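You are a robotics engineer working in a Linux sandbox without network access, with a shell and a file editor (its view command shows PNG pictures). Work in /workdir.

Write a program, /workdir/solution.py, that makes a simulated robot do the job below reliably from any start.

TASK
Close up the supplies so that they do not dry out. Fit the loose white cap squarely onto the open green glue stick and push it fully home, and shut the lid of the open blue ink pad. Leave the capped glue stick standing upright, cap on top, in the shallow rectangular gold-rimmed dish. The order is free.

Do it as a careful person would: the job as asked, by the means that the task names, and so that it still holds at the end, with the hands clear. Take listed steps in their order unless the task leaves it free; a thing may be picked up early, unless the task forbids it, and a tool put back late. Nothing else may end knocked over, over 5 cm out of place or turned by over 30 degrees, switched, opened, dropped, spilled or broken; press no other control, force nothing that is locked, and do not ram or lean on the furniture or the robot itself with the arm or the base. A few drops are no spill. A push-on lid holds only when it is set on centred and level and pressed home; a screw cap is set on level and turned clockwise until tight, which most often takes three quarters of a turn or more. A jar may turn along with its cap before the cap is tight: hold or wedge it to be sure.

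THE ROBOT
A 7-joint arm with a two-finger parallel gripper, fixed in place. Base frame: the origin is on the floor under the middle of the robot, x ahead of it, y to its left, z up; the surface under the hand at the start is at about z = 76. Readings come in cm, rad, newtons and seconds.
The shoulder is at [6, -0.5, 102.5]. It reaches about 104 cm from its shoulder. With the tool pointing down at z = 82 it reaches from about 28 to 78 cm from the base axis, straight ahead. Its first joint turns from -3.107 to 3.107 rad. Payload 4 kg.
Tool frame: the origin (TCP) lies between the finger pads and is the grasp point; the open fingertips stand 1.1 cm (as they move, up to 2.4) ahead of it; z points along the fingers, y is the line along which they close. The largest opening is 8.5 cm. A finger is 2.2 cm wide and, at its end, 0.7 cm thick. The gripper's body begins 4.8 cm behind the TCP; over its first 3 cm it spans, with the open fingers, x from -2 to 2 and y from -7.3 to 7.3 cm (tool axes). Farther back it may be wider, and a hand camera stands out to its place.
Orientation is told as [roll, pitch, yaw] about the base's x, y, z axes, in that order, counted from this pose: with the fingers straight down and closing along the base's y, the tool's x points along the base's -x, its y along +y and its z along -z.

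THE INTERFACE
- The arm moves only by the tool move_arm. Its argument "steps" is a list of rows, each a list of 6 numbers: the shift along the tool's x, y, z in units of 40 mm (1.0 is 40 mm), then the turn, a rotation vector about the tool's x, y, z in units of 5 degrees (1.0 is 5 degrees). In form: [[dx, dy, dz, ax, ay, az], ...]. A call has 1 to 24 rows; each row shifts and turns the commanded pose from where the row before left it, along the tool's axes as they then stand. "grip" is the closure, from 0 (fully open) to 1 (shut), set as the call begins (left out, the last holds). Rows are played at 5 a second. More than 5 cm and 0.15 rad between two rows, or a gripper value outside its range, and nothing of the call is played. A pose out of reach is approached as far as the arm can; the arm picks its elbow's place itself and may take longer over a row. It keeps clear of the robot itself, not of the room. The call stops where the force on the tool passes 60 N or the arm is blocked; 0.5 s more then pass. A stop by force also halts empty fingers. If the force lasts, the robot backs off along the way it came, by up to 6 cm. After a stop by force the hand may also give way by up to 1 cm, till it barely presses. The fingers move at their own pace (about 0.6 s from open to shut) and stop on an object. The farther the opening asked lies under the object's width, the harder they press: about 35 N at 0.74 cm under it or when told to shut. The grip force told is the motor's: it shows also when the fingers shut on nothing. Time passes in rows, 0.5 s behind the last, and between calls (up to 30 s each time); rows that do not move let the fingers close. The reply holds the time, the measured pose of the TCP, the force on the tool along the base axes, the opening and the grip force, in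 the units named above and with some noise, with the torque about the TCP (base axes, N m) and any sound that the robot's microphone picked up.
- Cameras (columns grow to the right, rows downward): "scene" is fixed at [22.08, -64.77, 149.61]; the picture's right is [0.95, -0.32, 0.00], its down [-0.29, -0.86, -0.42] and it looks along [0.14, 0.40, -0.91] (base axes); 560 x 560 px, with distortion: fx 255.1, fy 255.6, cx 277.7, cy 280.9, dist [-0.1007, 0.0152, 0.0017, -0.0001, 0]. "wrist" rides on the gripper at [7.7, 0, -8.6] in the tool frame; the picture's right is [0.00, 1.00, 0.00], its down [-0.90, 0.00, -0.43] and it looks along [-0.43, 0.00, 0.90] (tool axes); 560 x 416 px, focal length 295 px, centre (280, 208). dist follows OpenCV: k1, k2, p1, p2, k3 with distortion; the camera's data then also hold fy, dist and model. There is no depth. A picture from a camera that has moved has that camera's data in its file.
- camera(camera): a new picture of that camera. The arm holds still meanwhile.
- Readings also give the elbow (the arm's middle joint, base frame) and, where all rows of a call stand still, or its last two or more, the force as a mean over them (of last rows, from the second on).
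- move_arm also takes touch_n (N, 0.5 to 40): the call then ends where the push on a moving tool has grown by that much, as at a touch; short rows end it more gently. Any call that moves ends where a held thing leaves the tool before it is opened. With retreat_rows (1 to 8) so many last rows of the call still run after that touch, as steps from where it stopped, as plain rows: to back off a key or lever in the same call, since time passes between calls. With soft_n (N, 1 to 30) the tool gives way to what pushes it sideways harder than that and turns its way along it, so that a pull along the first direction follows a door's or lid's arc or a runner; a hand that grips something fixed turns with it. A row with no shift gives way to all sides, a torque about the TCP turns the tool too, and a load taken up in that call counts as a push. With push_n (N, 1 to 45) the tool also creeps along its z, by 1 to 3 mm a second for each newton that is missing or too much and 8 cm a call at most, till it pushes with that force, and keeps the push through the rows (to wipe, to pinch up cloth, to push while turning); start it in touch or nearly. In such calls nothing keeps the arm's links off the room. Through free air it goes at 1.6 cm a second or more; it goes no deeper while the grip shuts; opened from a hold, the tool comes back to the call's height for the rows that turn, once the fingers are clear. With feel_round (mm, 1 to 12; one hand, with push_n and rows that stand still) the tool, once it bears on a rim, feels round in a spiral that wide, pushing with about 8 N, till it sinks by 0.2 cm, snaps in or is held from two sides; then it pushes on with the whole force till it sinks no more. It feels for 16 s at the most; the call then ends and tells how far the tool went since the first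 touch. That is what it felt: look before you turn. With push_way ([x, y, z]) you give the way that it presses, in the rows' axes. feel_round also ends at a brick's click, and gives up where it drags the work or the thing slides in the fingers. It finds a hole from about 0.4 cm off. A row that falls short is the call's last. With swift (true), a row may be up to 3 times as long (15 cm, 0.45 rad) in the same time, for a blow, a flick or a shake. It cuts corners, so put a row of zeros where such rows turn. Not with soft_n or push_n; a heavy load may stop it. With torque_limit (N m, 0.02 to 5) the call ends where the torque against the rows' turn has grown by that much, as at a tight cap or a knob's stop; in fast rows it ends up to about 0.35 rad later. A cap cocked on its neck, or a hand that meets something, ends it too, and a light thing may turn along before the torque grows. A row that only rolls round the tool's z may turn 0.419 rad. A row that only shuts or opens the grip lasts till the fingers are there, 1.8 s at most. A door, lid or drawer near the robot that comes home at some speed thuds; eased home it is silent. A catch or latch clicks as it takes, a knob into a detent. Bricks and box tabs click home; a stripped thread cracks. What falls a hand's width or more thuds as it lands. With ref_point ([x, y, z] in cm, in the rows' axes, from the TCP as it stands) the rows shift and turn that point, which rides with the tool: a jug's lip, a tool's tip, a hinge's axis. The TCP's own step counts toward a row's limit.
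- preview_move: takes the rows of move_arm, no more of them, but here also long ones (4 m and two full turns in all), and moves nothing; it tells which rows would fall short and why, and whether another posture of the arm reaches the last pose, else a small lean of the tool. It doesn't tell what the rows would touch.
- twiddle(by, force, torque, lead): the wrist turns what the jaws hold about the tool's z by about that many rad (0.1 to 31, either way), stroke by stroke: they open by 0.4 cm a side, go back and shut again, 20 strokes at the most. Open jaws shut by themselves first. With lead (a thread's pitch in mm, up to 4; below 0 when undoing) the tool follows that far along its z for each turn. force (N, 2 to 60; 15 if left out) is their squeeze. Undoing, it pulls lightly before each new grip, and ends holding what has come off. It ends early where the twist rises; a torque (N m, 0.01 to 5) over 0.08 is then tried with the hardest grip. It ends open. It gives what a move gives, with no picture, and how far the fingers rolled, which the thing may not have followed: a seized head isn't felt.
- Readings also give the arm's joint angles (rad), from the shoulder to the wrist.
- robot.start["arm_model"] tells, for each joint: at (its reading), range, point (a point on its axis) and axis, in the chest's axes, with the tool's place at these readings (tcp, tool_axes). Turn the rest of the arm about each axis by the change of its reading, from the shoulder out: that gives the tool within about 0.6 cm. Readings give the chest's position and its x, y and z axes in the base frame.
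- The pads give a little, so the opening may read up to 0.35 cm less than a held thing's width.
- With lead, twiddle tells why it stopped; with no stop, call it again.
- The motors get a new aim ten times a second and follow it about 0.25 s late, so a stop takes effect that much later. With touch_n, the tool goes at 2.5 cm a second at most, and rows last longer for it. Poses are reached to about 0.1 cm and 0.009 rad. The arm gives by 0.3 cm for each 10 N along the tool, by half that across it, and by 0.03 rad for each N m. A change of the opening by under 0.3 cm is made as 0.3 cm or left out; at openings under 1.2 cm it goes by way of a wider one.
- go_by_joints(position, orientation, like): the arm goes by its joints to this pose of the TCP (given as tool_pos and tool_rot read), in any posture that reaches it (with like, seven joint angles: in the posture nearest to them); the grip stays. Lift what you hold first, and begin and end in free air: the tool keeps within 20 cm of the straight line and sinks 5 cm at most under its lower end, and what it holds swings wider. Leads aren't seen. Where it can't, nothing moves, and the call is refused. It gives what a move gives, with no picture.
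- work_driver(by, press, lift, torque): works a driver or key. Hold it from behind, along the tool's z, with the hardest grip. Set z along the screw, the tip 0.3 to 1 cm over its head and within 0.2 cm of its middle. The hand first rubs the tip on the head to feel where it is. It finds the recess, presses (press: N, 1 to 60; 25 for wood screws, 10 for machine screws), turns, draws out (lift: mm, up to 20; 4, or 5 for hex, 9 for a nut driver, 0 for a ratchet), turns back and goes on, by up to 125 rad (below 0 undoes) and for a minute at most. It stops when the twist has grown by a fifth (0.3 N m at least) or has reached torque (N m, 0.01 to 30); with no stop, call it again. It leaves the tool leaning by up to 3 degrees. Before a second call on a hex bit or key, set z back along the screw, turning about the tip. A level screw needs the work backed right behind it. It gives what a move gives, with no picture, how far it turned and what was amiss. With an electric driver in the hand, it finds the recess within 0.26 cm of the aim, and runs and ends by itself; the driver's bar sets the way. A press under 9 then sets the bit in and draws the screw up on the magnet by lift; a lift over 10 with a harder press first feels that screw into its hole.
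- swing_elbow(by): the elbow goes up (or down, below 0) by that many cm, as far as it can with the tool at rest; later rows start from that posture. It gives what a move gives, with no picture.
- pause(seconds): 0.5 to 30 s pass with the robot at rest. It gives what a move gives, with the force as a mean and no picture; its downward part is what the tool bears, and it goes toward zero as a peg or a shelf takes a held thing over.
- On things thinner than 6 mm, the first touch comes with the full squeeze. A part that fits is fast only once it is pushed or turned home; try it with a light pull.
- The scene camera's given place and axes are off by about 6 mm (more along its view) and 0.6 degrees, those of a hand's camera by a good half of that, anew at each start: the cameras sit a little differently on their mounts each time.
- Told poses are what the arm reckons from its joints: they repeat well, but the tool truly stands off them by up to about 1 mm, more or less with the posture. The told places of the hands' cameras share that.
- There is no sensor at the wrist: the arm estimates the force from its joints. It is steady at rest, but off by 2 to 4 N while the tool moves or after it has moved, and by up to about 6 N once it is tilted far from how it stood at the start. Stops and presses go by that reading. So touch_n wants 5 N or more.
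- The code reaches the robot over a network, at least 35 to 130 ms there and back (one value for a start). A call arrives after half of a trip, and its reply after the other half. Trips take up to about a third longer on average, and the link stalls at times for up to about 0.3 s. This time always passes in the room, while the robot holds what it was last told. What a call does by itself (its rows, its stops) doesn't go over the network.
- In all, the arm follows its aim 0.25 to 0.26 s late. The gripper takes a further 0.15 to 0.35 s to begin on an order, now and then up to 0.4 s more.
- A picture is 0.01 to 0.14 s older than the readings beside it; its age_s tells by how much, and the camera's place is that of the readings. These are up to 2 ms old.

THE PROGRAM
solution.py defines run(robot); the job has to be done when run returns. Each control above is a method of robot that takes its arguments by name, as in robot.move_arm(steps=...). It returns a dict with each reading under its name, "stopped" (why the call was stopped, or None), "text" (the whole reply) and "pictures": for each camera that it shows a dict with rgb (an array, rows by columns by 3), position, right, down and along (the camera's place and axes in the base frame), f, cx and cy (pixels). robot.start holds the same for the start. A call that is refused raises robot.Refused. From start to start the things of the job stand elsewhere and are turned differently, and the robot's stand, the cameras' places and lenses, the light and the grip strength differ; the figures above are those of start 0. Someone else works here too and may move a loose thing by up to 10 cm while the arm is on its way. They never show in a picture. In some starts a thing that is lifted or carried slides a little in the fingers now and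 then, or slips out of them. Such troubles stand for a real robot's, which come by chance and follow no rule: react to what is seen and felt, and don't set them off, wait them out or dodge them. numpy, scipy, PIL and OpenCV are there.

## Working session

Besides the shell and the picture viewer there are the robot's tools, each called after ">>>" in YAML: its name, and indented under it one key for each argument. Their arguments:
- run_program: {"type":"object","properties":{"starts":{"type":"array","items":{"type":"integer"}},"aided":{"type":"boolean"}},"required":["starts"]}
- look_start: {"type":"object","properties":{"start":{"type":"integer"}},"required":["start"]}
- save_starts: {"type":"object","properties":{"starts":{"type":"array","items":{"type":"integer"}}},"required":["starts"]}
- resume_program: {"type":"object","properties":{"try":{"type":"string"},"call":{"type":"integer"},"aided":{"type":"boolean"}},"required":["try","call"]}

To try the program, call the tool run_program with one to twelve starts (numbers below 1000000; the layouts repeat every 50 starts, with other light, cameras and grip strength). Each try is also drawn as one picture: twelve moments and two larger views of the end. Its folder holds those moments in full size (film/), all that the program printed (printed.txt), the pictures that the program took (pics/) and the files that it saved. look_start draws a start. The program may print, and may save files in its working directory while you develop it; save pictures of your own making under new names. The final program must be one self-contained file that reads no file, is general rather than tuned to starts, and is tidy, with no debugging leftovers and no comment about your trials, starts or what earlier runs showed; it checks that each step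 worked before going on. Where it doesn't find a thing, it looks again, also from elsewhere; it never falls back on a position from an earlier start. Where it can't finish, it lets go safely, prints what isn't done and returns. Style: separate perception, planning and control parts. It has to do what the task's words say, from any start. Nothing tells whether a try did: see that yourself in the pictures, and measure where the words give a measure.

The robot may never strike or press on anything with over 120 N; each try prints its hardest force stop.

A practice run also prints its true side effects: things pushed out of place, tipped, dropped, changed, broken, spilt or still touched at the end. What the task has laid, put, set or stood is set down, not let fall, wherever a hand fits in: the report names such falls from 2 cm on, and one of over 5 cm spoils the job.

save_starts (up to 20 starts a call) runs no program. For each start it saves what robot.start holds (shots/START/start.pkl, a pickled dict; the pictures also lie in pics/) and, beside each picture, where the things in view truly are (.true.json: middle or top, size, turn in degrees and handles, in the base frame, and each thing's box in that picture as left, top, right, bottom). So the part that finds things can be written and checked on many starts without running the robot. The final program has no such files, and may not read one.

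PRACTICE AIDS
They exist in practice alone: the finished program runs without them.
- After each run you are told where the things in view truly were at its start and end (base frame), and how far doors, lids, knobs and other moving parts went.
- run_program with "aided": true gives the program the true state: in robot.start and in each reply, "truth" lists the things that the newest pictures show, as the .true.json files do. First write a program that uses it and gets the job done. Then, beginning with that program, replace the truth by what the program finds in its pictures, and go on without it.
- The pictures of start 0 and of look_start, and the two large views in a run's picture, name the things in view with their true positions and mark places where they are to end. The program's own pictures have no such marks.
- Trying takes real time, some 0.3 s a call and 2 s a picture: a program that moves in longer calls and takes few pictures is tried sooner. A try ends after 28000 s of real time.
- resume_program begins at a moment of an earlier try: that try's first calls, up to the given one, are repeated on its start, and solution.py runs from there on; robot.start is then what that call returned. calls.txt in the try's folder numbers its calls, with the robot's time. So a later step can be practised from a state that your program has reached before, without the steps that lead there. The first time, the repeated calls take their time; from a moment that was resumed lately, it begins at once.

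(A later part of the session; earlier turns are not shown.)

>>> run_program:
  starts: [601,604,608,612,616,619,626,630,633,637,644,647]

```text
start 601: the program ran to its end; ended at 260 s after 115 calls; force stops 0; side effects: none; picture: runs/046_start601/film.png
truly, at the start (base frame, cm): glue stick middle [33.5, 16.9, 80.1], turned 77.0 degrees; blue ink pad lid middle [75.0, 16.3, 80.5], turned to 110.1 degrees (shut 0.0, open 150.0); gold-rimmed dish middle [85.7, -35.8, 77.1], turned 180.0 degrees; white chipboard tag middle [44.0, -6.0, 76.1], turned 171.0 degrees; brown chipboard tag middle [54.0, -6.0, 76.1], turned -173.0 degrees; glue stick cap middle [61.0, 18.0, 77.3], turned -180.0 degrees; red marker cap middle [64.5, -2.0, 76.8], turned 166.0 degrees; memories stamp middle [45.0, -18.0, 77.5], turned 175.0 degrees; red marker middle [65.9, 3.1, 76.8], turned 166.0 degrees; crepe glue eraser middle [33.0, -15.0, 76.5], turned -168.0 degrees; hello stamp middle [55.0, -18.0, 77.5], turned -176.0 degrees; pencil middle [66.0, -18.0, 76.4], turned -92.0 degrees
truly, at the end (base frame, cm): glue stick middle [85.5, -37.4, 80.8], turned 36.0 degrees; blue ink pad lid middle [75.1, 22.2, 77.6], turned to -0.0 degrees (shut 0.0, open 150.0); gold-rimmed dish middle [85.7, -35.8, 77.1], turned 180.0 degrees; ball-tipped scoring stylus middle [67.1, -36.0, 76.4], turned 68.0 degrees; glue stick cap middle [85.5, -37.4, 84.6], turned 152.0 degrees; pencil middle [66.0, -18.0, 76.4], turned -92.0 degrees; camper card middle [81.7, -24.6, 76.6], its own corners [[85.8, -19.8, 76.5], [78.2, -19.3, 76.7], [77.6, -29.5, 76.5], [85.1, -30.0, 76.4]], 100% lying open; card with little trees middle [82.2, -25.4, 76.5], its own corners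 [[86.1, -20.3, 76.4], [78.5, -20.2, 76.6], [78.4, -30.4, 76.3], [86.0, -30.5, 76.3]], 100% lying open; peach striped card middle [83.1, -25.2, 76.3], its own corners [[86.8, -20.0, 76.3], [79.3, -20.1, 76.6], [79.4, -30.3, 76.3], [87.0, -30.2, 76.3]], 100% lying open; gold diamond charm middle [83.8, -33.1, 76.8], turned -155.0 degrees; width stop middle [86.4, -27.3, 78.0], slid to 0.0 (shut 0.0, open 9.0); hello stamp middle [55.0, -18.0, 77.5], turned -176.0 degrees; black offcut middle [81.9, -15.6, 76.6], its own corners [[84.7, -10.7, 76.4], [76.4, -14.5, 76.3], [79.1, -20.5, 76.5], [87.5, -16.7, 76.5]], 100% lying open; gold aeroplane middle [87.8, -34.1, 76.8], turned -158.0 degrees; bead cup middle [68.0, -53.0, 79.3], turned -180.0 degrees; clear charm box middle [77.2, -6.5, 77.6], turned 168.0 degrees
truly, parts that move: blue ink pad lid turns from 0 (shut) to 150 (open) degrees: 110.1 at the start, -0 to 110.1 on the way, -0 at the end; red ink pad lid turns from 0 (shut) to 150 (open) degrees: -0 at the start, -0 to -0 on the way, -0 at the end; spray cleaner trigger turns from 0 (shut) to 20 (open) degrees: -0 at the start, -0 to -0 on the way, -0 at the end; daylight lamp switch rocker turns from -7 (shut) to 7 (open) degrees: 7 at the start, 7 to 7 on the way, 7 at the end; middle left embellishment cabinet drawer slides from 0 (shut) to 125 (open) mm: 0 at the start, 0 to 0 on the way, 0 at the end; bottom left embellishment cabinet drawer slides from 0 (shut) to 125 (open) mm: 0 at the start, 0 to 0 on the way, 0 at the end; trimmer rail turns from 0 (shut) to 100 (open) degrees: -0 at the start, -0 to -0 on the way, -0 at the end; width stop slides from 0 (shut) to 90 (open) mm: 0 at the start, 0 to 0 on the way, 0 at the end
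Done.

start 604: the program ran to its end; ended at 249 s after 110 calls; force stops 0; side effects: none; picture: runs/046_start604/film.png
truly, at the start (base frame, cm): glue stick middle [32.8, 2.1, 80.1], turned 17.0 degrees; blue ink pad lid middle [75.0, 16.3, 80.5], turned to 110.1 degrees (shut 0.0, open 150.0); gold-rimmed dish middle [85.7, -35.9, 77.1], turned 180.0 degrees; glue stick cap middle [61.0, 18.0, 77.3], turned 180.0 degrees; white chipboard tag middle [44.0, -6.0, 76.1], turned 171.0 degrees; brown chipboard tag middle [54.0, -6.0, 76.1], turned -173.0 degrees; red marker middle [65.9, 3.1, 76.8], turned 166.0 degrees
truly, at the end (base frame, cm): glue stick middle [85.3, -37.3, 80.8], turned 2.0 degrees; blue ink pad lid middle [75.1, 22.1, 77.6], turned to -0.0 degrees (shut 0.0, open 150.0); gold-rimmed dish middle [85.7, -35.9, 77.1], turned 180.0 degrees; ball-tipped scoring stylus middle [67.1, -36.0, 76.4], turned 68.0 degrees; glue stick cap middle [85.3, -37.3, 84.6], turned 152.0 degrees; pencil middle [66.0, -18.0, 76.4], turned -92.0 degrees; camper card middle [81.7, -24.7, 76.6], its own corners [[85.8, -19.8, 76.5], [78.2, -19.3, 76.7], [77.6, -29.5, 76.5], [85.1, -30.0, 76.4]], 100% lying open; card with little trees middle [82.2, -25.4, 76.5], its own corners [[86.1, -20.3, 76.4], [78.5, -20.3, 76.6], [78.4, -30.4, 76.3], [86.0, -30.5, 76.3]], 100% lying open; peach striped card middle [83.1, -25.2, 76.3], its own corners [[86.8, -20.0, 76.3], [79.3, -20.1, 76.6], [79.4, -30.3, 76.3], [86.9, -30.2, 76.3]], 100% lying open; gold diamond charm middle [83.8, -33.2, 76.8], turned -155.0 degrees; width stop middle [86.4, -27.3, 78.0], slid to 0.0 (shut 0.0, open 9.0); hello stamp middle [55.0, -18.0, 77.5], turned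 -176.0 degrees; black offcut middle [81.9, -15.6, 76.6], its own corners [[84.7, -10.7, 76.4], [76.4, -14.5, 76.3], [79.1, -20.5, 76.5], [87.4, -16.8, 76.5]], 100% lying open; gold aeroplane middle [87.8, -34.1, 76.8], turned -158.0 degrees; gold button middle [74.8, -8.7, 76.8], turned -61.0 degrees; bead cup middle [68.0, -53.0, 79.3], turned 180.0 degrees
truly, parts that move: blue ink pad lid turns from 0 (shut) to 150 (open) degrees: 110.1 at the start, -0 to 110.1 on the way, -0 at the end; red ink pad lid turns from 0 (shut) to 150 (open) degrees: -0 at the start, -0 to -0 on the way, -0 at the end; top left embellishment cabinet drawer slides from 0 (shut) to 125 (open) mm: 0 at the start, 0 to 0 on the way, 0 at the end; middle left embellishment cabinet drawer slides from 0 (shut) to 125 (open) mm: 0 at the start, 0 to 0 on the way, 0 at the end; bottom left embellishment cabinet drawer slides from 0 (shut) to 125 (open) mm: 0 at the start, 0 to 0 on the way, 0 at the end; top middle embellishment cabinet drawer slides from 0 (shut) to 125 (open) mm: 0 at the start, 0 to 0 on the way, 0 at the end; middle middle embellishment cabinet drawer slides from 0 (shut) to 125 (open) mm: 0 at the start, 0 to 0 on the way, 0 at the end; bottom middle embellishment cabinet drawer slides from 0 (shut) to 125 (open) mm: 0 at the start, 0 to 0 on the way, 0 at the end
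Done.

start 608: the program ran to its end; ended at 256 s after 113 calls; force stops 0; side effects: none; picture: runs/046_start608/film.png
truly, at the start (base frame, cm): glue stick middle [53.1, 9.7, 80.1], turned 112.0 degrees; blue ink pad lid middle [75.0, 16.3, 80.5], turned to 110.1 degrees (shut 0.0, open 150.0); gold-rimmed dish middle [85.7, -35.9, 77.1], turned 180.0 degrees; memories stamp middle [45.0, -18.0, 77.5], turned 175.0 degrees; red ink pad lid middle [39.0, -29.9, 77.6], turned to -0.0 degrees (shut 0.0, open 150.0); red ink pad middle [39.0, -30.0, 76.7], turned 180.0 degrees; hello stamp middle [55.0, -18.0, 77.5], turned -176.0 degrees; crepe glue eraser middle [33.0, -15.0, 76.5], turned -168.0 degrees; spray cleaner trigger middle [28.5, -54.3, 98.5], turned to -0.0 degrees (shut 0.0, open 20.0); white chipboard tag middle [44.0, -6.0, 76.1], turned 171.0 degrees; brown chipboard tag middle [54.0, -6.0, 76.1], turned -173.0 degrees; daylight lamp switch rocker middle [36.0, -61.0, 106.3], turned to 7.0 degrees (shut -7.0, open 7.0); spray cleaner middle [32.0, -53.0, 89.5], turned 20.0 degrees; pencil middle [66.0, -18.0, 76.4], turned -92.0 degrees; ball-tipped scoring stylus middle [67.1, -36.0, 76.4], turned 68.0 degrees; top left embellishment cabinet drawer middle [12.6, -53.9, 108.5], slid to 0.0 (shut 0.0, open 12.5)
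truly, at the end (base frame, cm): glue stick middle [85.2, -37.4, 80.8], turned 93.0 degrees; blue ink pad lid middle [75.1, 22.2, 77.6], turned to -0.0 degrees (shut 0.0, open 150.0); gold-rimmed dish middle [85.7, -35.9, 77.1], turned 180.0 degrees; ball-tipped scoring stylus middle [67.1, -36.0, 76.4], turned 68.0 degrees; glue stick cap middle [85.2, -37.4, 84.6], turned 155.0 degrees; pencil middle [66.0, -18.0, 76.4], turned -92.0 degrees; camper card middle [81.7, -24.7, 76.6], its own corners [[85.8, -19.8, 76.5], [78.2, -19.3, 76.7], [77.6, -29.5, 76.5], [85.1, -30.0, 76.4]], 100% lying open; card with little trees middle [82.2, -25.4, 76.5], its own corners [[86.1, -20.3, 76.4], [78.5, -20.3, 76.6], [78.4, -30.4, 76.3], [86.0, -30.5, 76.3]], 100% lying open; peach striped card middle [83.1, -25.2, 76.3], its own corners [[86.8, -20.0, 76.3], [79.3, -20.1, 76.6], [79.4, -30.3, 76.3], [86.9, -30.2, 76.3]], 100% lying open; gold diamond charm middle [83.8, -33.2, 76.8], turned -155.0 degrees; width stop middle [86.4, -27.3, 78.0], slid to 0.0 (shut 0.0, open 9.0); hello stamp middle [55.0, -18.0, 77.5], turned -176.0 degrees; black offcut middle [81.9, -15.6, 76.6], its own corners [[84.7, -10.7, 76.4], [76.4, -14.5, 76.3], [79.1, -20.5, 76.5], [87.4, -16.8, 76.5]], 100% lying open; gold aeroplane middle [87.8, -34.1, 76.8], turned -158.0 degrees; gold button middle [74.8, -8.7, 76.8], turned -61.0 degrees; bead cup middle [68.0, -53.0, 79.3], turned 180.0 degrees
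truly, parts that move: blue ink pad lid turns from 0 (shut) to 150 (open) degrees: 110.1 at the start, -0 to 110.1 on the way, -0 at the end; red ink pad lid turns from 0 (shut) to 150 (open) degrees: -0 at the start, -0 to -0 on the way, -0 at the end; spray cleaner trigger turns from 0 (shut) to 20 (open) degrees: -0 at the start, -0 to -0 on the way, -0 at the end; daylight lamp switch rocker turns from -7 (shut) to 7 (open) degrees: 7 at the start, 7 to 7 on the way, 7 at the end; top left embellishment cabinet drawer slides from 0 (shut) to 125 (open) mm: 0 at the start, 0 to 0 on the way, 0 at the end; middle left embellishment cabinet drawer slides from 0 (shut) to 125 (open) mm: 0 at the start, 0 to 0 on the way, 0 at the end; bottom left embellishment cabinet drawer slides from 0 (shut) to 125 (open) mm: 0 at the start, 0 to 0 on the way, 0 at the end; bottom middle embellishment cabinet drawer slides from 0 (shut) to 125 (open) mm: 0 at the start, 0 to 0 on the way, 0 at the end
Done.

start 612: the program ran to its end; ended at 278 s after 116 calls; force stops 0; side effects: none; picture: runs/046_start612/film.png
truly, at the start (base frame, cm): glue stick middle [49.0, 2.4, 80.1], turned 27.0 degrees; blue ink pad lid middle [75.0, 16.3, 80.5], turned to 110.1 degrees (shut 0.0, open 150.0); gold-rimmed dish middle [85.7, -35.8, 77.1], turned 180.0 degrees; glue stick cap middle [61.0, 18.0, 77.3], turned -180.0 degrees
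truly, at the end (base frame, cm): glue stick middle [85.2, -37.6, 80.8], turned 14.0 degrees; blue ink pad lid middle [75.1, 22.2, 77.6], turned to -0.0 degrees (shut 0.0, open 150.0); gold-rimmed dish middle [85.7, -35.8, 77.1], turned 180.0 degrees; ball-tipped scoring stylus middle [67.1, -36.0, 76.4], turned 68.0 degrees; glue stick cap middle [85.2, -37.6, 84.6], turned 135.0 degrees; pencil middle [66.0, -18.0, 76.4], turned -92.0 degrees; camper card middle [81.7, -24.6, 76.6], its own corners [[85.8, -19.8, 76.5], [78.2, -19.3, 76.7], [77.6, -29.5, 76.5], [85.1, -30.0, 76.4]], 100% lying open; card with little trees middle [82.2, -25.4, 76.5], its own corners [[86.1, -20.3, 76.4], [78.5, -20.2, 76.6], [78.4, -30.4, 76.3], [86.0, -30.5, 76.3]], 100% lying open; peach striped card middle [83.1, -25.2, 76.3], its own corners [[86.8, -20.0, 76.3], [79.3, -20.1, 76.6], [79.4, -30.3, 76.3], [87.0, -30.2, 76.3]], 100% lying open; gold diamond charm middle [83.8, -33.1, 76.8], turned -155.0 degrees; width stop middle [86.4, -27.3, 78.0], slid to 0.0 (shut 0.0, open 9.0); hello stamp middle [55.0, -18.0, 77.5], turned -176.0 degrees; black offcut middle [81.9, -15.6, 76.6], its own corners [[84.7, -10.7, 76.4], [76.4, -14.5, 76.3], [79.1, -20.5, 76.5], [87.5, -16.7, 76.5]], 100% lying open; gold aeroplane middle [87.8, -34.1, 76.8], turned -158.0 degrees; bead cup middle [68.0, -53.0, 79.3], turned -180.0 degrees; clear charm box middle [77.2, -6.5, 77.6], turned 168.0 degrees
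truly, parts that move: blue ink pad lid turns from 0 (shut) to 150 (open) degrees: 110.1 at the start, -0 to 110.1 on the way, -0 at the end; red ink pad lid turns from 0 (shut) to 150 (open) degrees: -0 at the start, -0 to -0 on the way, -0 at the end; spray cleaner trigger turns from 0 (shut) to 20 (open) degrees: -0 at the start, -0 to -0 on the way, -0 at the end; daylight lamp switch rocker turns from -7 (shut) to 7 (open) degrees: 7 at the start, 7 to 7 on the way, 7 at the end; top left embellishment cabinet drawer slides from 0 (shut) to 125 (open) mm: 0 at the start, 0 to 0 on the way, 0 at the end; bottom left embellishment cabinet drawer slides from 0 (shut) to 125 (open) mm: 0 at the start, 0 to 0 on the way, 0 at the end; trimmer rail turns from 0 (shut) to 100 (open) degrees: -0 at the start, -0 to -0 on the way, -0 at the end; width stop slides from 0 (shut) to 90 (open) mm: 0 at the start, 0 to 0 on the way, 0 at the end
Done.

start 616: the program ran to its end; ended at 263 s after 114 calls; force stops 0; side effects: none; picture: runs/046_start616/film.png
truly, at the start (base frame, cm): glue stick middle [50.1, -11.4, 80.1], turned -121.0 degrees; blue ink pad lid middle [64.6, -41.5, 80.5], turned to 110.1 degrees (shut 0.0, open 150.0); gold-rimmed dish middle [35.2, -85.9, 77.1], turned 135.0 degrees; glue stick cap middle [55.9, -30.4, 77.3], turned 135.0 degrees; white chipboard tag middle [26.9, -35.4, 76.1], turned 126.0 degrees; brown chipboard tag middle [33.9, -42.4, 76.1], turned 142.0 degrees; red marker middle [48.8, -44.4, 76.8], turned 121.0 degrees; red marker cap middle [44.2, -47.0, 76.8], turned 121.0 degrees; memories stamp middle [19.1, -44.5, 77.5], turned 130.0 degrees
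truly, at the end (base frame, cm): glue stick middle [34.0, -86.9, 80.8], turned -177.0 degrees; blue ink pad lid middle [68.8, -37.4, 77.6], turned to -0.0 degrees (shut 0.0, open 150.0); gold-rimmed dish middle [35.2, -85.9, 77.1], turned 135.0 degrees; ball-tipped scoring stylus middle [22.0, -72.9, 76.4], turned 23.0 degrees; glue stick cap middle [34.0, -86.9, 84.6], turned 96.0 degrees; pencil middle [33.9, -59.4, 76.4], turned -137.0 degrees; camper card middle [40.4, -75.2, 76.6], its own corners [[46.7, -74.7, 76.5], [41.7, -69.0, 76.7], [34.0, -75.7, 76.5], [39.0, -81.4, 76.4]], 100% lying open; card with little trees middle [40.2, -76.1, 76.5], its own corners [[46.5, -75.2, 76.4], [41.2, -69.8, 76.6], [33.9, -76.9, 76.3], [39.2, -82.4, 76.3]], 100% lying open; peach striped card middle [41.0, -76.6, 76.3], its own corners [[47.3, -75.6, 76.3], [41.8, -70.3, 76.6], [34.7, -77.5, 76.3], [40.1, -82.9, 76.3]], 100% lying open; gold diamond charm middle [35.8, -82.7, 76.8], turned 160.0 degrees; width stop middle [41.8, -80.4, 78.0], slid to 0.0 (shut 0.0, open 9.0); hello stamp middle [26.2, -51.6, 77.5], turned 139.0 degrees; black offcut middle [46.9, -69.0, 76.6], its own corners [[52.3, -67.5, 76.4], [43.8, -64.3, 76.3], [41.4, -70.4, 76.5], [50.0, -73.7, 76.5]], 100% lying open; gold aeroplane middle [38.0, -86.2, 76.8], turned 157.0 degrees; gold button middle [46.8, -59.0, 76.8], turned -106.0 degrees; clear charm box middle [50.0, -59.1, 77.6], turned 123.0 degrees
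truly, parts that move: blue ink pad lid turns from 0 (shut) to 150 (open) degrees: 110.1 at the start, -0 to 110.1 on the way, -0 at the end; red ink pad lid turns from 0 (shut) to 150 (open) degrees: -0 at the start, -0 to -0 on the way, -0 at the end; trimmer rail turns from 0 (shut) to 100 (open) degrees: -0 at the start, -0 to -0 on the way, -0 at the end; width stop slides from 0 (shut) to 90 (open) mm: 0 at the start, 0 to 0 on the way, 0 at the end
Done.

start 619: the program ran to its end; ended at 272 s after 117 calls; force stops 0; side effects: none; picture: runs/046_start619/film.png
truly, at the start (base frame, cm): glue stick middle [32.4, 10.8, 80.1], turned -66.0 degrees; blue ink pad lid middle [75.0, 16.3, 80.5], turned to 110.1 degrees (shut 0.0, open 150.0); gold-rimmed dish middle [85.7, -35.9, 77.1], turned 180.0 degrees; red ink pad lid middle [39.0, -29.9, 77.6], turned to -0.0 degrees (shut 0.0, open 150.0); daylight lamp switch rocker middle [36.0, -61.0, 106.3], turned to 7.0 degrees (shut -7.0, open 7.0); red ink pad middle [39.0, -30.0, 76.7], turned 180.0 degrees; memories stamp middle [45.0, -18.0, 77.5], turned 175.0 degrees; crepe glue eraser middle [33.0, -15.0, 76.5], turned -168.0 degrees; spray cleaner middle [32.0, -53.0, 89.5], turned 20.0 degrees; middle left embellishment cabinet drawer middle [12.6, -53.9, 100.8], slid to 0.0 (shut 0.0, open 12.5); hello stamp middle [55.0, -18.0, 77.5], turned -176.0 degrees; white chipboard tag middle [44.0, -6.0, 76.1], turned 171.0 degrees; bottom left embellishment cabinet drawer middle [12.6, -53.9, 93.0], slid to 0.0 (shut 0.0, open 12.5); brown chipboard tag middle [54.0, -6.0, 76.1], turned -173.0 degrees
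truly, at the end (base frame, cm): glue stick middle [85.5, -37.6, 80.8], turned -113.0 degrees; blue ink pad lid middle [75.0, 22.1, 77.6], turned to -0.0 degrees (shut 0.0, open 150.0); gold-rimmed dish middle [85.7, -35.9, 77.1], turned 180.0 degrees; ball-tipped scoring stylus middle [67.1, -36.0, 76.4], turned 68.0 degrees; glue stick cap middle [85.5, -37.6, 84.6], turned 137.0 degrees; pencil middle [66.0, -18.0, 76.4], turned -92.0 degrees; camper card middle [81.7, -24.7, 76.6], its own corners [[85.8, -19.8, 76.5], [78.2, -19.3, 76.7], [77.6, -29.5, 76.5], [85.1, -30.0, 76.4]], 100% lying open; card with little trees middle [82.2, -25.4, 76.5], its own corners [[86.1, -20.3, 76.4], [78.5, -20.3, 76.6], [78.4, -30.4, 76.3], [86.0, -30.5, 76.3]], 100% lying open; peach striped card middle [83.1, -25.2, 76.3], its own corners [[86.8, -20.0, 76.3], [79.3, -20.1, 76.6], [79.4, -30.3, 76.3], [86.9, -30.2, 76.3]], 100% lying open; gold diamond charm middle [83.8, -33.2, 76.8], turned -155.0 degrees; width stop middle [86.4, -27.3, 78.0], slid to 0.0 (shut 0.0, open 9.0); hello stamp middle [55.0, -18.0, 77.5], turned -176.0 degrees; black offcut middle [81.9, -15.6, 76.6], its own corners [[84.7, -10.7, 76.4], [76.4, -14.5, 76.3], [79.1, -20.5, 76.5], [87.4, -16.8, 76.5]], 100% lying open; gold aeroplane middle [87.8, -34.1, 76.8], turned -158.0 degrees; bead cup middle [68.0, -53.0, 79.3], turned 180.0 degrees; clear charm box middle [77.2, -6.5, 77.6], turned 168.0 degrees
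truly, parts that move: blue ink pad lid turns from 0 (shut) to 150 (open) degrees: 110.1 at the start, -0 to 110.1 on the way, -0 at the end; red ink pad lid turns from 0 (shut) to 150 (open) degrees: -0 at the start, -0 to -0 on the way, -0 at the end; daylight lamp switch rocker turns from -7 (shut) to 7 (open) degrees: 7 at the start, 7 to 7 on the way, 7 at the end; middle left embellishment cabinet drawer slides from 0 (shut) to 125 (open) mm: 0 at the start, 0 to 0 on the way, 0 at the end; bottom left embellishment cabinet drawer slides from 0 (shut) to 125 (open) mm: 0 at the start, 0 to 0 on the way, 0 at the end; top middle embellishment cabinet drawer slides from 0 (shut) to 125 (open) mm: 0 at the start, 0 to 0 on the way, 0 at the end; middle middle embellishment cabinet drawer slides from 0 (shut) to 125 (open) mm: 0 at the start, 0 to 0 on the way, 0 at the end; bottom middle embellishment cabinet drawer slides from 0 (shut) to 125 (open) mm: 0 at the start, 0 to 0 on the way, 0 at the end
Done.

start 626: the program ran to its end; ended at 271 s after 118 calls; force stops 0; side effects: none; picture: runs/046_start626/film.png
truly, at the start (base frame, cm): glue stick middle [48.3, 31.0, 80.1], turned 16.0 degrees; blue ink pad lid middle [75.0, 16.3, 80.5], turned to 110.1 degrees (shut 0.0, open 150.0); gold-rimmed dish middle [85.7, -35.9, 77.1], turned 180.0 degrees; memories stamp middle [45.0, -18.0, 77.5], turned 175.0 degrees; red ink pad lid middle [39.0, -29.9, 77.6], turned to -0.0 degrees (shut 0.0, open 150.0); red ink pad middle [39.0, -30.0, 76.7], turned 180.0 degrees; crepe glue eraser middle [33.0, -15.0, 76.5], turned -168.0 degrees; hello stamp middle [55.0, -18.0, 77.5], turned -176.0 degrees; white chipboard tag middle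 [44.0, -6.0, 76.1], turned 171.0 degrees; brown chipboard tag middle [54.0, -6.0, 76.1], turned -173.0 degrees; daylight lamp switch rocker middle [36.0, -61.0, 106.3], turned to 7.0 degrees (shut -7.0, open 7.0); spray cleaner middle [32.0, -53.0, 89.5], turned 20.0 degrees; pencil middle [66.0, -18.0, 76.4], turned -92.0 degrees; top left embellishment cabinet drawer middle [12.6, -53.9, 108.5], slid to 0.0 (shut 0.0, open 12.5); red marker cap middle [64.5, -2.0, 76.8], turned 166.0 degrees; ball-tipped scoring stylus middle [67.1, -36.0, 76.4], turned 68.0 degrees
truly, at the end (base frame, cm): glue stick middle [85.5, -37.5, 80.8], turned -45.0 degrees; blue ink pad lid middle [75.1, 22.2, 77.6], turned to -0.0 degrees (shut 0.0, open 150.0); gold-rimmed dish middle [85.7, -35.9, 77.1], turned 180.0 degrees; ball-tipped scoring stylus middle [67.1, -36.0, 76.4], turned 68.0 degrees; glue stick cap middle [85.5, -37.5, 84.6], turned 137.0 degrees; pencil middle [66.0, -18.0, 76.4], turned -92.0 degrees; camper card middle [81.7, -24.7, 76.6], its own corners [[85.8, -19.8, 76.5], [78.2, -19.3, 76.7], [77.6, -29.5, 76.5], [85.1, -30.0, 76.4]], 100% lying open; card with little trees middle [82.2, -25.4, 76.5], its own corners [[86.1, -20.3, 76.4], [78.5, -20.3, 76.6], [78.4, -30.4, 76.3], [86.0, -30.5, 76.3]], 100% lying open; peach striped card middle [83.1, -25.2, 76.3], its own corners [[86.8, -20.0, 76.3], [79.3, -20.1, 76.6], [79.4, -30.3, 76.3], [86.9, -30.2, 76.3]], 100% lying open; gold diamond charm middle [83.8, -33.2, 76.8], turned -155.0 degrees; width stop middle [86.4, -27.3, 78.0], slid to 0.0 (shut 0.0, open 9.0); hello stamp middle [55.0, -18.0, 77.5], turned -176.0 degrees; black offcut middle [81.9, -15.6, 76.6], its own corners [[84.7, -10.7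, 76.4], [76.4, -14.5, 76.3], [79.1, -20.5, 76.5], [87.4, -16.8, 76.5]], 100% lying open; gold aeroplane middle [87.8, -34.1, 76.8], turned -158.0 degrees; gold button middle [74.8, -8.7, 76.8], turned -61.0 degrees; bead cup middle [68.0, -53.0, 79.3], turned 180.0 degrees
truly, parts that move: blue ink pad lid turns from 0 (shut) to 150 (open) degrees: 110.1 at the start, -0 to 110.1 on the way, -0 at the end; red ink pad lid turns from 0 (shut) to 150 (open) degrees: -0 at the start, -0 to -0 on the way, -0 at the end; daylight lamp switch rocker turns from -7 (shut) to 7 (open) degrees: 7 at the start, 7 to 7 on the way, 7 at the end; top left embellishment cabinet drawer slides from 0 (shut) to 125 (open) mm: 0 at the start, 0 to 0 on the way, 0 at the end; top middle embellishment cabinet drawer slides from 0 (shut) to 125 (open) mm: 0 at the start, 0 to 0 on the way, 0 at the end; middle middle embellishment cabinet drawer slides from 0 (shut) to 125 (open) mm: 0 at the start, 0 to 0 on the way, 0 at the end; bottom middle embellishment cabinet drawer slides from 0 (shut) to 125 (open) mm: 0 at the start, 0 to 0 on the way, 0 at the end; spray cleaner trigger turns from 0 (shut) to 20 (open) degrees: -0 at the start, -0 to -0 on the way, -0 at the end
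Done.

start 630: the program ran to its end; ended at 262 s after 115 calls; force stops 0; side effects: none; picture: runs/046_start630/film.png
truly, at the start (base frame, cm): glue stick middle [39.1, 8.8, 80.1], turned 159.0 degrees; blue ink pad lid middle [75.0, 16.3, 80.5], turned to 110.1 degrees (shut 0.0, open 150.0); gold-rimmed dish middle [85.7, -35.9, 77.1], turned 180.0 degrees; white chipboard tag middle [44.0, -6.0, 76.1], turned 171.0 degrees; brown chipboard tag middle [54.0, -6.0, 76.1], turned -173.0 degrees; glue stick cap middle [61.0, 18.0, 77.3], turned 180.0 degrees; red marker middle [65.9, 3.1, 76.8], turned 166.0 degrees; red marker cap middle [64.5, -2.0, 76.8], turned 166.0 degrees; memories stamp middle [45.0, -18.0, 77.5], turned 175.0 degrees; crepe glue eraser middle [33.0, -15.0, 76.5], turned -168.0 degrees; hello stamp middle [55.0, -18.0, 77.5], turned -176.0 degrees; gold button middle [76.1, -2.8, 76.8], turned -146.0 degrees; pencil middle [66.0, -18.0, 76.4], turned -92.0 degrees; gold button middle [77.1, -3.5, 77.1], turned -27.0 degrees
truly, at the end (base frame, cm): glue stick middle [85.6, -37.3, 80.8], turned 134.0 degrees; blue ink pad lid middle [75.1, 22.1, 77.6], turned to -0.0 degrees (shut 0.0, open 150.0); gold-rimmed dish middle [85.7, -35.9, 77.1], turned 180.0 degrees; ball-tipped scoring stylus middle [67.1, -36.0, 76.4], turned 68.0 degrees; glue stick cap middle [85.6, -37.3, 84.6], turned 152.0 degrees; pencil middle [66.0, -18.0, 76.4], turned -92.0 degrees; camper card middle [81.7, -24.7, 76.6], its own corners [[85.8, -19.8, 76.5], [78.2, -19.3, 76.7], [77.6, -29.5, 76.5], [85.1, -30.0, 76.4]], 100% lying open; card with little trees middle [82.2, -25.4, 76.5], its own corners [[86.1, -20.3,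 76.4], [78.5, -20.3, 76.6], [78.4, -30.4, 76.3], [86.0, -30.5, 76.3]], 100% lying open; peach striped card middle [83.1, -25.2, 76.3], its own corners [[86.8, -20.0, 76.3], [79.3, -20.1, 76.6], [79.4, -30.3, 76.3], [86.9, -30.2, 76.3]], 100% lying open; gold diamond charm middle [83.8, -33.2, 76.8], turned -155.0 degrees; width stop middle [86.4, -27.3, 78.0], slid to 0.0 (shut 0.0, open 9.0); hello stamp middle [55.0, -18.0, 77.5], turned -176.0 degrees; black offcut middle [81.9, -15.6, 76.6], its own corners [[84.7, -10.7, 76.4], [76.4, -14.5, 76.3], [79.1, -20.5, 76.5], [87.4, -16.8, 76.5]], 100% lying open; gold aeroplane middle [87.8, -34.1, 76.8], turned -158.0 degrees; gold button middle [74.8, -8.7, 76.8], turned -61.0 degrees; clear charm box middle [77.2, -6.5, 77.6], turned 168.0 degrees
truly, parts that move: blue ink pad lid turns from 0 (shut) to 150 (open) degrees: 110.1 at the start, -0 to 110.1 on the way, -0 at the end; red ink pad lid turns from 0 (shut) to 150 (open) degrees: -0 at the start, -0 to -0 on the way, -0 at the end; spray cleaner trigger turns from 0 (shut) to 20 (open) degrees: -0 at the start, -0 to -0 on the way, -0 at the end; daylight lamp switch rocker turns from -7 (shut) to 7 (open) degrees: 7 at the start, 7 to 7 on the way, 7 at the end; bottom left embellishment cabinet drawer slides from 0 (shut) to 125 (open) mm: 0 at the start, 0 to 0 on the way, 0 at the end; top middle embellishment cabinet drawer slides from 0 (shut) to 125 (open) mm: 0 at the start, 0 to 0 on the way, 0 at the end; middle middle embellishment cabinet drawer slides from 0 (shut) to 125 (open) mm: 0 at the start, 0 to 0 on the way, 0 at the end; bottom middle embellishment cabinet drawer slides from 0 (shut) to 125 (open) mm: 0 at the start, 0 to 0 on the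 way, 0 at the end
Done.

start 633: the program ran to its end; ended at 265 s after 116 calls; force stops 0; side effects: none; picture: runs/046_start633/film.png
truly, at the start (base frame, cm): glue stick middle [42.7, 8.7, 80.1], turned 15.0 degrees; blue ink pad lid middle [75.0, 16.3, 80.5], turned to 110.1 degrees (shut 0.0, open 150.0); gold-rimmed dish middle [85.7, -35.9, 77.1], turned 180.0 degrees; red ink pad lid middle [39.0, -29.9, 77.6], turned to -0.0 degrees (shut 0.0, open 150.0); red ink pad middle [39.0, -30.0, 76.7], turned 180.0 degrees; daylight lamp switch rocker middle [36.0, -61.0, 106.3], turned to 7.0 degrees (shut -7.0, open 7.0); spray cleaner middle [32.0, -53.0, 89.5], turned 20.0 degrees; memories stamp middle [45.0, -18.0, 77.5], turned 175.0 degrees; hello stamp middle [55.0, -18.0, 77.5], turned -176.0 degrees; crepe glue eraser middle [33.0, -15.0, 76.5], turned -168.0 degrees; felt wiping block middle [45.0, -54.0, 77.4], turned -172.0 degrees; small white bowl middle [57.0, -52.0, 78.1], turned 180.0 degrees; ball-tipped scoring stylus middle [67.1, -36.0, 76.4], turned 68.0 degrees; top left embellishment cabinet drawer middle [12.6, -53.9, 108.5], slid to 0.0 (shut 0.0, open 12.5); middle left embellishment cabinet drawer middle [12.6, -53.9, 100.8], slid to 0.0 (shut 0.0, open 12.5); pencil middle [66.0, -18.0, 76.4], turned -92.0 degrees
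truly, at the end (base frame, cm): glue stick middle [85.6, -37.5, 80.8], turned -9.0 degrees; blue ink pad lid middle [75.2, 22.2, 77.6], turned to -0.0 degrees (shut 0.0, open 150.0); gold-rimmed dish middle [85.7, -35.9, 77.1], turned 180.0 degrees; ball-tipped scoring stylus middle [67.1, -36.0, 76.4], turned 68.0 degrees; glue stick cap middle [85.6, -37.5, 84.6], turned 151.0 degrees; pencil middle [66.0, -18.0, 76.4], turned -92.0 degrees; camper card middle [81.7, -24.7, 76.6], its own corners [[85.8, -19.8, 76.5], [78.2, -19.3, 76.7], [77.6, -29.5, 76.5], [85.1, -30.0, 76.4]], 100% lying open; card with little trees middle [82.2, -25.4, 76.5], its own corners [[86.1, -20.3, 76.4], [78.5, -20.3, 76.6], [78.4, -30.4, 76.3], [86.0, -30.5, 76.3]], 100% lying open; peach striped card middle [83.1, -25.2, 76.3], its own corners [[86.8, -20.0, 76.3], [79.3, -20.1, 76.6], [79.4, -30.3, 76.3], [86.9, -30.2, 76.3]], 100% lying open; gold diamond charm middle [83.8, -33.2, 76.8], turned -155.0 degrees; width stop middle [86.4, -27.3, 78.0], slid to 0.0 (shut 0.0, open 9.0); hello stamp middle [55.0, -18.0, 77.5], turned -176.0 degrees; black offcut middle [81.9, -15.6, 76.6], its own corners [[84.7, -10.7, 76.4], [76.4, -14.5, 76.3], [79.1, -20.5, 76.5], [87.4, -16.8, 76.5]], 100% lying open; gold aeroplane middle [87.8, -34.1, 76.8], turned -158.0 degrees; clear charm box middle [77.2, -6.5, 77.6], turned 168.0 degrees; bead cup middle [68.0, -53.0, 79.3], turned 180.0 degrees
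truly, parts that move: blue ink pad lid turns from 0 (shut) to 150 (open) degrees: 110.1 at the start, -0 to 110.1 on the way, -0 at the end; red ink pad lid turns from 0 (shut) to 150 (open) degrees: -0 at the start, -0 to -0 on the way, -0 at the end; daylight lamp switch rocker turns from -7 (shut) to 7 (open) degrees: 7 at the start, 7 to 7 on the way, 7 at the end; top left embellishment cabinet drawer slides from 0 (shut) to 125 (open) mm: 0 at the start, 0 to 0 on the way, 0 at the end; middle left embellishment cabinet drawer slides from 0 (shut) to 125 (open) mm: 0 at the start, 0 to 0 on the way, 0 at the end; bottom left embellishment cabinet drawer slides from 0 (shut) to 125 (open) mm: 0 at the start, 0 to 0 on the way, 0 at the end; top middle embellishment cabinet drawer slides from 0 (shut) to 125 (open) mm: 0 at the start, 0 to 0 on the way, 0 at the end; middle middle embellishment cabinet drawer slides from 0 (shut) to 125 (open) mm: 0 at the start, 0 to 0 on the way, 0 at the end
Done.

start 637: the program ran to its end; ended at 268 s after 115 calls; force stops 0; side effects: none; picture: runs/046_start637/film.png
truly, at the start (base frame, cm): glue stick middle [35.6, -27.6, 80.1], turned -5.0 degrees; blue ink pad lid middle [64.6, -41.5, 80.5], turned to 110.1 degrees (shut 0.0, open 150.0); gold-rimmed dish middle [35.2, -85.9, 77.1], turned 135.0 degrees; glue stick cap middle [55.9, -30.4, 77.3], turned 135.0 degrees
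truly, at the end (base frame, cm): glue stick middle [34.0, -87.2, 80.8], turned -29.0 degrees; blue ink pad lid middle [68.8, -37.4, 77.6], turned to -0.0 degrees (shut 0.0, open 150.0); gold-rimmed dish middle [35.2, -85.9, 77.1], turned 135.0 degrees; ball-tipped scoring stylus middle [22.0, -72.9, 76.4], turned 23.0 degrees; glue stick cap middle [34.0, -87.2, 84.6], turned 100.0 degrees; pencil middle [33.9, -59.4, 76.4], turned -137.0 degrees; camper card middle [40.4, -75.2, 76.6], its own corners [[46.7, -74.7, 76.5], [41.7, -69.0, 76.7], [34.0, -75.7, 76.5], [39.0, -81.4, 76.4]], 100% lying open; card with little trees middle [40.2, -76.1, 76.5], its own corners [[46.5, -75.2, 76.4], [41.2, -69.8, 76.6], [33.9, -76.9, 76.3], [39.2, -82.4, 76.3]], 100% lying open; peach striped card middle [41.0, -76.6, 76.3], its own corners [[47.3, -75.6, 76.3], [41.8, -70.3, 76.6], [34.7, -77.5, 76.3], [40.1, -82.9, 76.3]], 100% lying open; gold diamond charm middle [35.8, -82.7, 76.8], turned 160.0 degrees; width stop middle [41.8, -80.4, 78.0], slid to 0.0 (shut 0.0, open 9.0); hello stamp middle [26.2, -51.6, 77.5], turned 139.0 degrees; black offcut middle [46.9, -69.0, 76.6], its own corners [[52.3, -67.5, 76.4], [43.8, -64.3, 76.3], [41.4, -70.4, 76.5], [50.0, -73.7, 76.5]], 100% lying open; gold aeroplane middle [38.0, -86.2, 76.8], turned 157.0 degrees; gold button middle [46.8, -59.0, 76.8], turned -106.0 degrees; clear charm box middle [50.0, -59.1, 77.6], turned 123.0 degrees
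truly, parts that move: blue ink pad lid turns from 0 (shut) to 150 (open) degrees: 110.1 at the start, -0 to 110.1 on the way, -0 at the end; red ink pad lid turns from 0 (shut) to 150 (open) degrees: -0 at the start, -0 to -0 on the way, -0 at the end; trimmer rail turns from 0 (shut) to 100 (open) degrees: -0 at the start, -0 to -0 on the way, -0 at the end; width stop slides from 0 (shut) to 90 (open) mm: 0 at the start, 0 to 0 on the way, 0 at the end
Done.

start 644: the program ran to its end; ended at 250 s after 110 calls; force stops 0; side effects: none; picture: runs/046_start644/film.png
truly, at the start (base frame, cm): glue stick middle [36.7, 0.9, 80.1], turned -30.0 degrees; blue ink pad lid middle [75.0, 16.3, 80.5], turned to 110.1 degrees (shut 0.0, open 150.0); gold-rimmed dish middle [85.7, -35.9, 77.1], turned 180.0 degrees; glue stick cap middle [61.0, 18.0, 77.3], turned 180.0 degrees; white chipboard tag middle [44.0, -6.0, 76.1], turned 171.0 degrees; red marker middle [65.9, 3.1, 76.8], turned 166.0 degrees
truly, at the end (base frame, cm): glue stick middle [85.6, -37.5, 80.8], turned -57.0 degrees; blue ink pad lid middle [75.2, 22.2, 77.6], turned to -0.0 degrees (shut 0.0, open 150.0); gold-rimmed dish middle [85.7, -35.9, 77.1], turned 180.0 degrees; ball-tipped scoring stylus middle [67.1, -36.0, 76.4], turned 68.0 degrees; glue stick cap middle [85.6, -37.5, 84.6], turned 137.0 degrees; pencil middle [66.0, -18.0, 76.4], turned -92.0 degrees; camper card middle [81.7, -24.7, 76.6], its own corners [[85.8, -19.8, 76.5], [78.2, -19.3, 76.7], [77.6, -29.5, 76.5], [85.1, -30.0, 76.4]], 100% lying open; card with little trees middle [82.2, -25.4, 76.5], its own corners [[86.1, -20.3, 76.4], [78.5, -20.3, 76.6], [78.4, -30.4, 76.3], [86.0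, -30.5, 76.3]], 100% lying open; peach striped card middle [83.1, -25.2, 76.3], its own corners [[86.8, -20.0, 76.3], [79.3, -20.1, 76.6], [79.4, -30.3, 76.3], [86.9, -30.2, 76.3]], 100% lying open; gold diamond charm middle [83.8, -33.2, 76.8], turned -155.0 degrees; width stop middle [86.4, -27.3, 78.0], slid to 0.0 (shut 0.0, open 9.0); hello stamp middle [55.0, -18.0, 77.5], turned -176.0 degrees; black offcut middle [81.9, -15.6, 76.6], its own corners [[84.7, -10.7, 76.4], [76.4, -14.5, 76.3], [79.1, -20.5, 76.5], [87.4, -16.8, 76.5]], 100% lying open; gold aeroplane middle [87.8, -34.1, 76.8], turned -158.0 degrees; gold button middle [74.8, -8.7, 76.8], turned -61.0 degrees; bead cup middle [68.0, -53.0, 79.3], turned 180.0 degrees
truly, parts that move: blue ink pad lid turns from 0 (shut) to 150 (open) degrees: 110.1 at the start, 0 to 110.1 on the way, -0 at the end; red ink pad lid turns from 0 (shut) to 150 (open) degrees: -0 at the start, -0 to -0 on the way, -0 at the end; top left embellishment cabinet drawer slides from 0 (shut) to 125 (open) mm: 0 at the start, 0 to 0 on the way, 0 at the end; middle left embellishment cabinet drawer slides from 0 (shut) to 125 (open) mm: 0 at the start, 0 to 0 on the way, 0 at the end; bottom left embellishment cabinet drawer slides from 0 (shut) to 125 (open) mm: 0 at the start, 0 to 0 on the way, 0 at the end; spray cleaner trigger turns from 0 (shut) to 20 (open) degrees: -0 at the start, -0 to -0 on the way, -0 at the end; daylight lamp switch rocker turns from -7 (shut) to 7 (open) degrees: 7 at the start, 7 to 7 on the way, 7 at the end; trimmer rail turns from 0 (shut) to 100 (open) degrees: -0 at the start, -0 to -0 on the way, -0 at the end
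Done.

start 647: the program ran to its end; ended at 259 s after 116 calls; force stops 0; side effects: none; picture: runs/046_start647/film.png
truly, at the start (base frame, cm): glue stick middle [63.4, -15.8, 80.1], turned -17.0 degrees; blue ink pad lid middle [64.6, -41.5, 80.5], turned to 110.1 degrees (shut 0.0, open 150.0); gold-rimmed dish middle [35.2, -85.9, 77.1], turned 135.0 degrees; white chipboard tag middle [26.9, -35.4, 76.1], turned 126.0 degrees; brown chipboard tag middle [33.9, -42.4, 76.1], turned 142.0 degrees; memories stamp middle [19.1, -44.5, 77.5], turned 130.0 degrees; hello stamp middle [26.2, -51.6, 77.5], turned 139.0 degrees; crepe glue eraser middle [12.7, -33.9, 76.5], turned 147.0 degrees; red marker cap middle [44.2, -47.0, 76.8], turned 121.0 degrees; red marker middle [48.8, -44.4, 76.8], turned 121.0 degrees; pencil middle [33.9, -59.4, 76.4], turned -137.0 degrees; red ink pad lid middle [6.5, -48.7, 77.6], turned to -0.0 degrees (shut 0.0, open 150.0); red ink pad middle [6.4, -48.8, 76.7], turned 135.0 degrees; glue stick cap middle [55.9, -30.4, 77.3], turned 135.0 degrees; gold button middle [46.8, -59.0, 76.8], turned -106.0 degrees; clear charm box middle [50.0, -59.1, 77.6], turned 123.0 degrees
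truly, at the end (base frame, cm): glue stick middle [33.8, -86.9, 80.8], turned -61.0 degrees; blue ink pad lid middle [68.8, -37.5, 77.6], turned to -0.0 degrees (shut 0.0, open 150.0); gold-rimmed dish middle [35.2, -85.9, 77.1], turned 135.0 degrees; ball-tipped scoring stylus middle [22.0, -72.9, 76.4], turned 23.0 degrees; glue stick cap middle [33.8, -86.9, 84.6], turned 107.0 degrees; pencil middle [33.9, -59.4, 76.4], turned -137.0 degrees; camper card middle [40.4, -75.2, 76.6], its own corners [[46.7, -74.7, 76.5], [41.7, -69.0, 76.7], [34.0, -75.7, 76.5], [39.0, -81.4, 76.4]], 100% lying open; card with little trees middle [40.2, -76.1, 76.5], its own corners [[46.5, -75.2, 76.4], [41.2, -69.8, 76.6], [33.9, -76.9, 76.3], [39.2, -82.4, 76.3]], 100% lying open; peach striped card middle [41.0, -76.6, 76.3], its own corners [[47.3, -75.6, 76.3], [41.8, -70.3, 76.6], [34.7, -77.5, 76.3], [40.1, -82.9, 76.3]], 100% lying open; gold diamond charm middle [35.8, -82.7, 76.8], turned 160.0 degrees; width stop middle [41.8, -80.4, 78.0], slid to 0.0 (shut 0.0, open 9.0); hello stamp middle [26.2, -51.6, 77.5], turned 139.0 degrees; black offcut middle [46.9, -69.0, 76.6], its own corners [[52.3, -67.5, 76.4], [43.8, -64.3, 76.3], [41.4, -70.4, 76.5], [50.0, -73.7, 76.5]], 100% lying open; gold aeroplane middle [38.0, -86.2, 76.8], turned 157.0 degrees; gold button middle [46.8, -59.0, 76.8], turned -106.0 degrees; clear charm box middle [50.0, -59.1, 77.6], turned 123.0 degrees
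truly, parts that move: blue ink pad lid turns from 0 (shut) to 150 (open) degrees: 110.1 at the start, -0 to 110.1 on the way, -0 at the end; red ink pad lid turns from 0 (shut) to 150 (open) degrees: -0 at the start, -0 to -0 on the way, -0 at the end; trimmer rail turns from 0 (shut) to 100 (open) degrees: -0 at the start, -0 to -0 on the way, -0 at the end; width stop slides from 0 (shut) to 90 (open) mm: 0 at the start, 0 to 0 on the way, 0 at the end
Done.
```

```bash
cd /workdir && for d in runs/046_*; do echo "== $d"; cat $d/printed.txt | head -20; done; cp solution.py good_046.py; ls runs/046_start601 runs/046_start601/film
```

```text
== runs/046_start601
Done.
== runs/046_start604
Done.
== runs/046_start608
Done.
== runs/046_start612
Done.
== runs/046_start616
Done.
== runs/046_start619
Done.
== runs/046_start626
Done.
== runs/046_start630
Done.
== runs/046_start633
Done.
== runs/046_start637
Done.
== runs/046_start644
Done.
== runs/046_start647
Done.
runs/046_start601:
calls.txt
film
film.png
pics
printed.txt
solution.py

runs/046_start601/film:
00_0s.png
01_14s.png
02_62s.png
03_76s.png
04_91s.png
05_115s.png
06_129s.png
07_156s.png
08_175s.png
09_199s.png
10_238s.png
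11_260s.png
```

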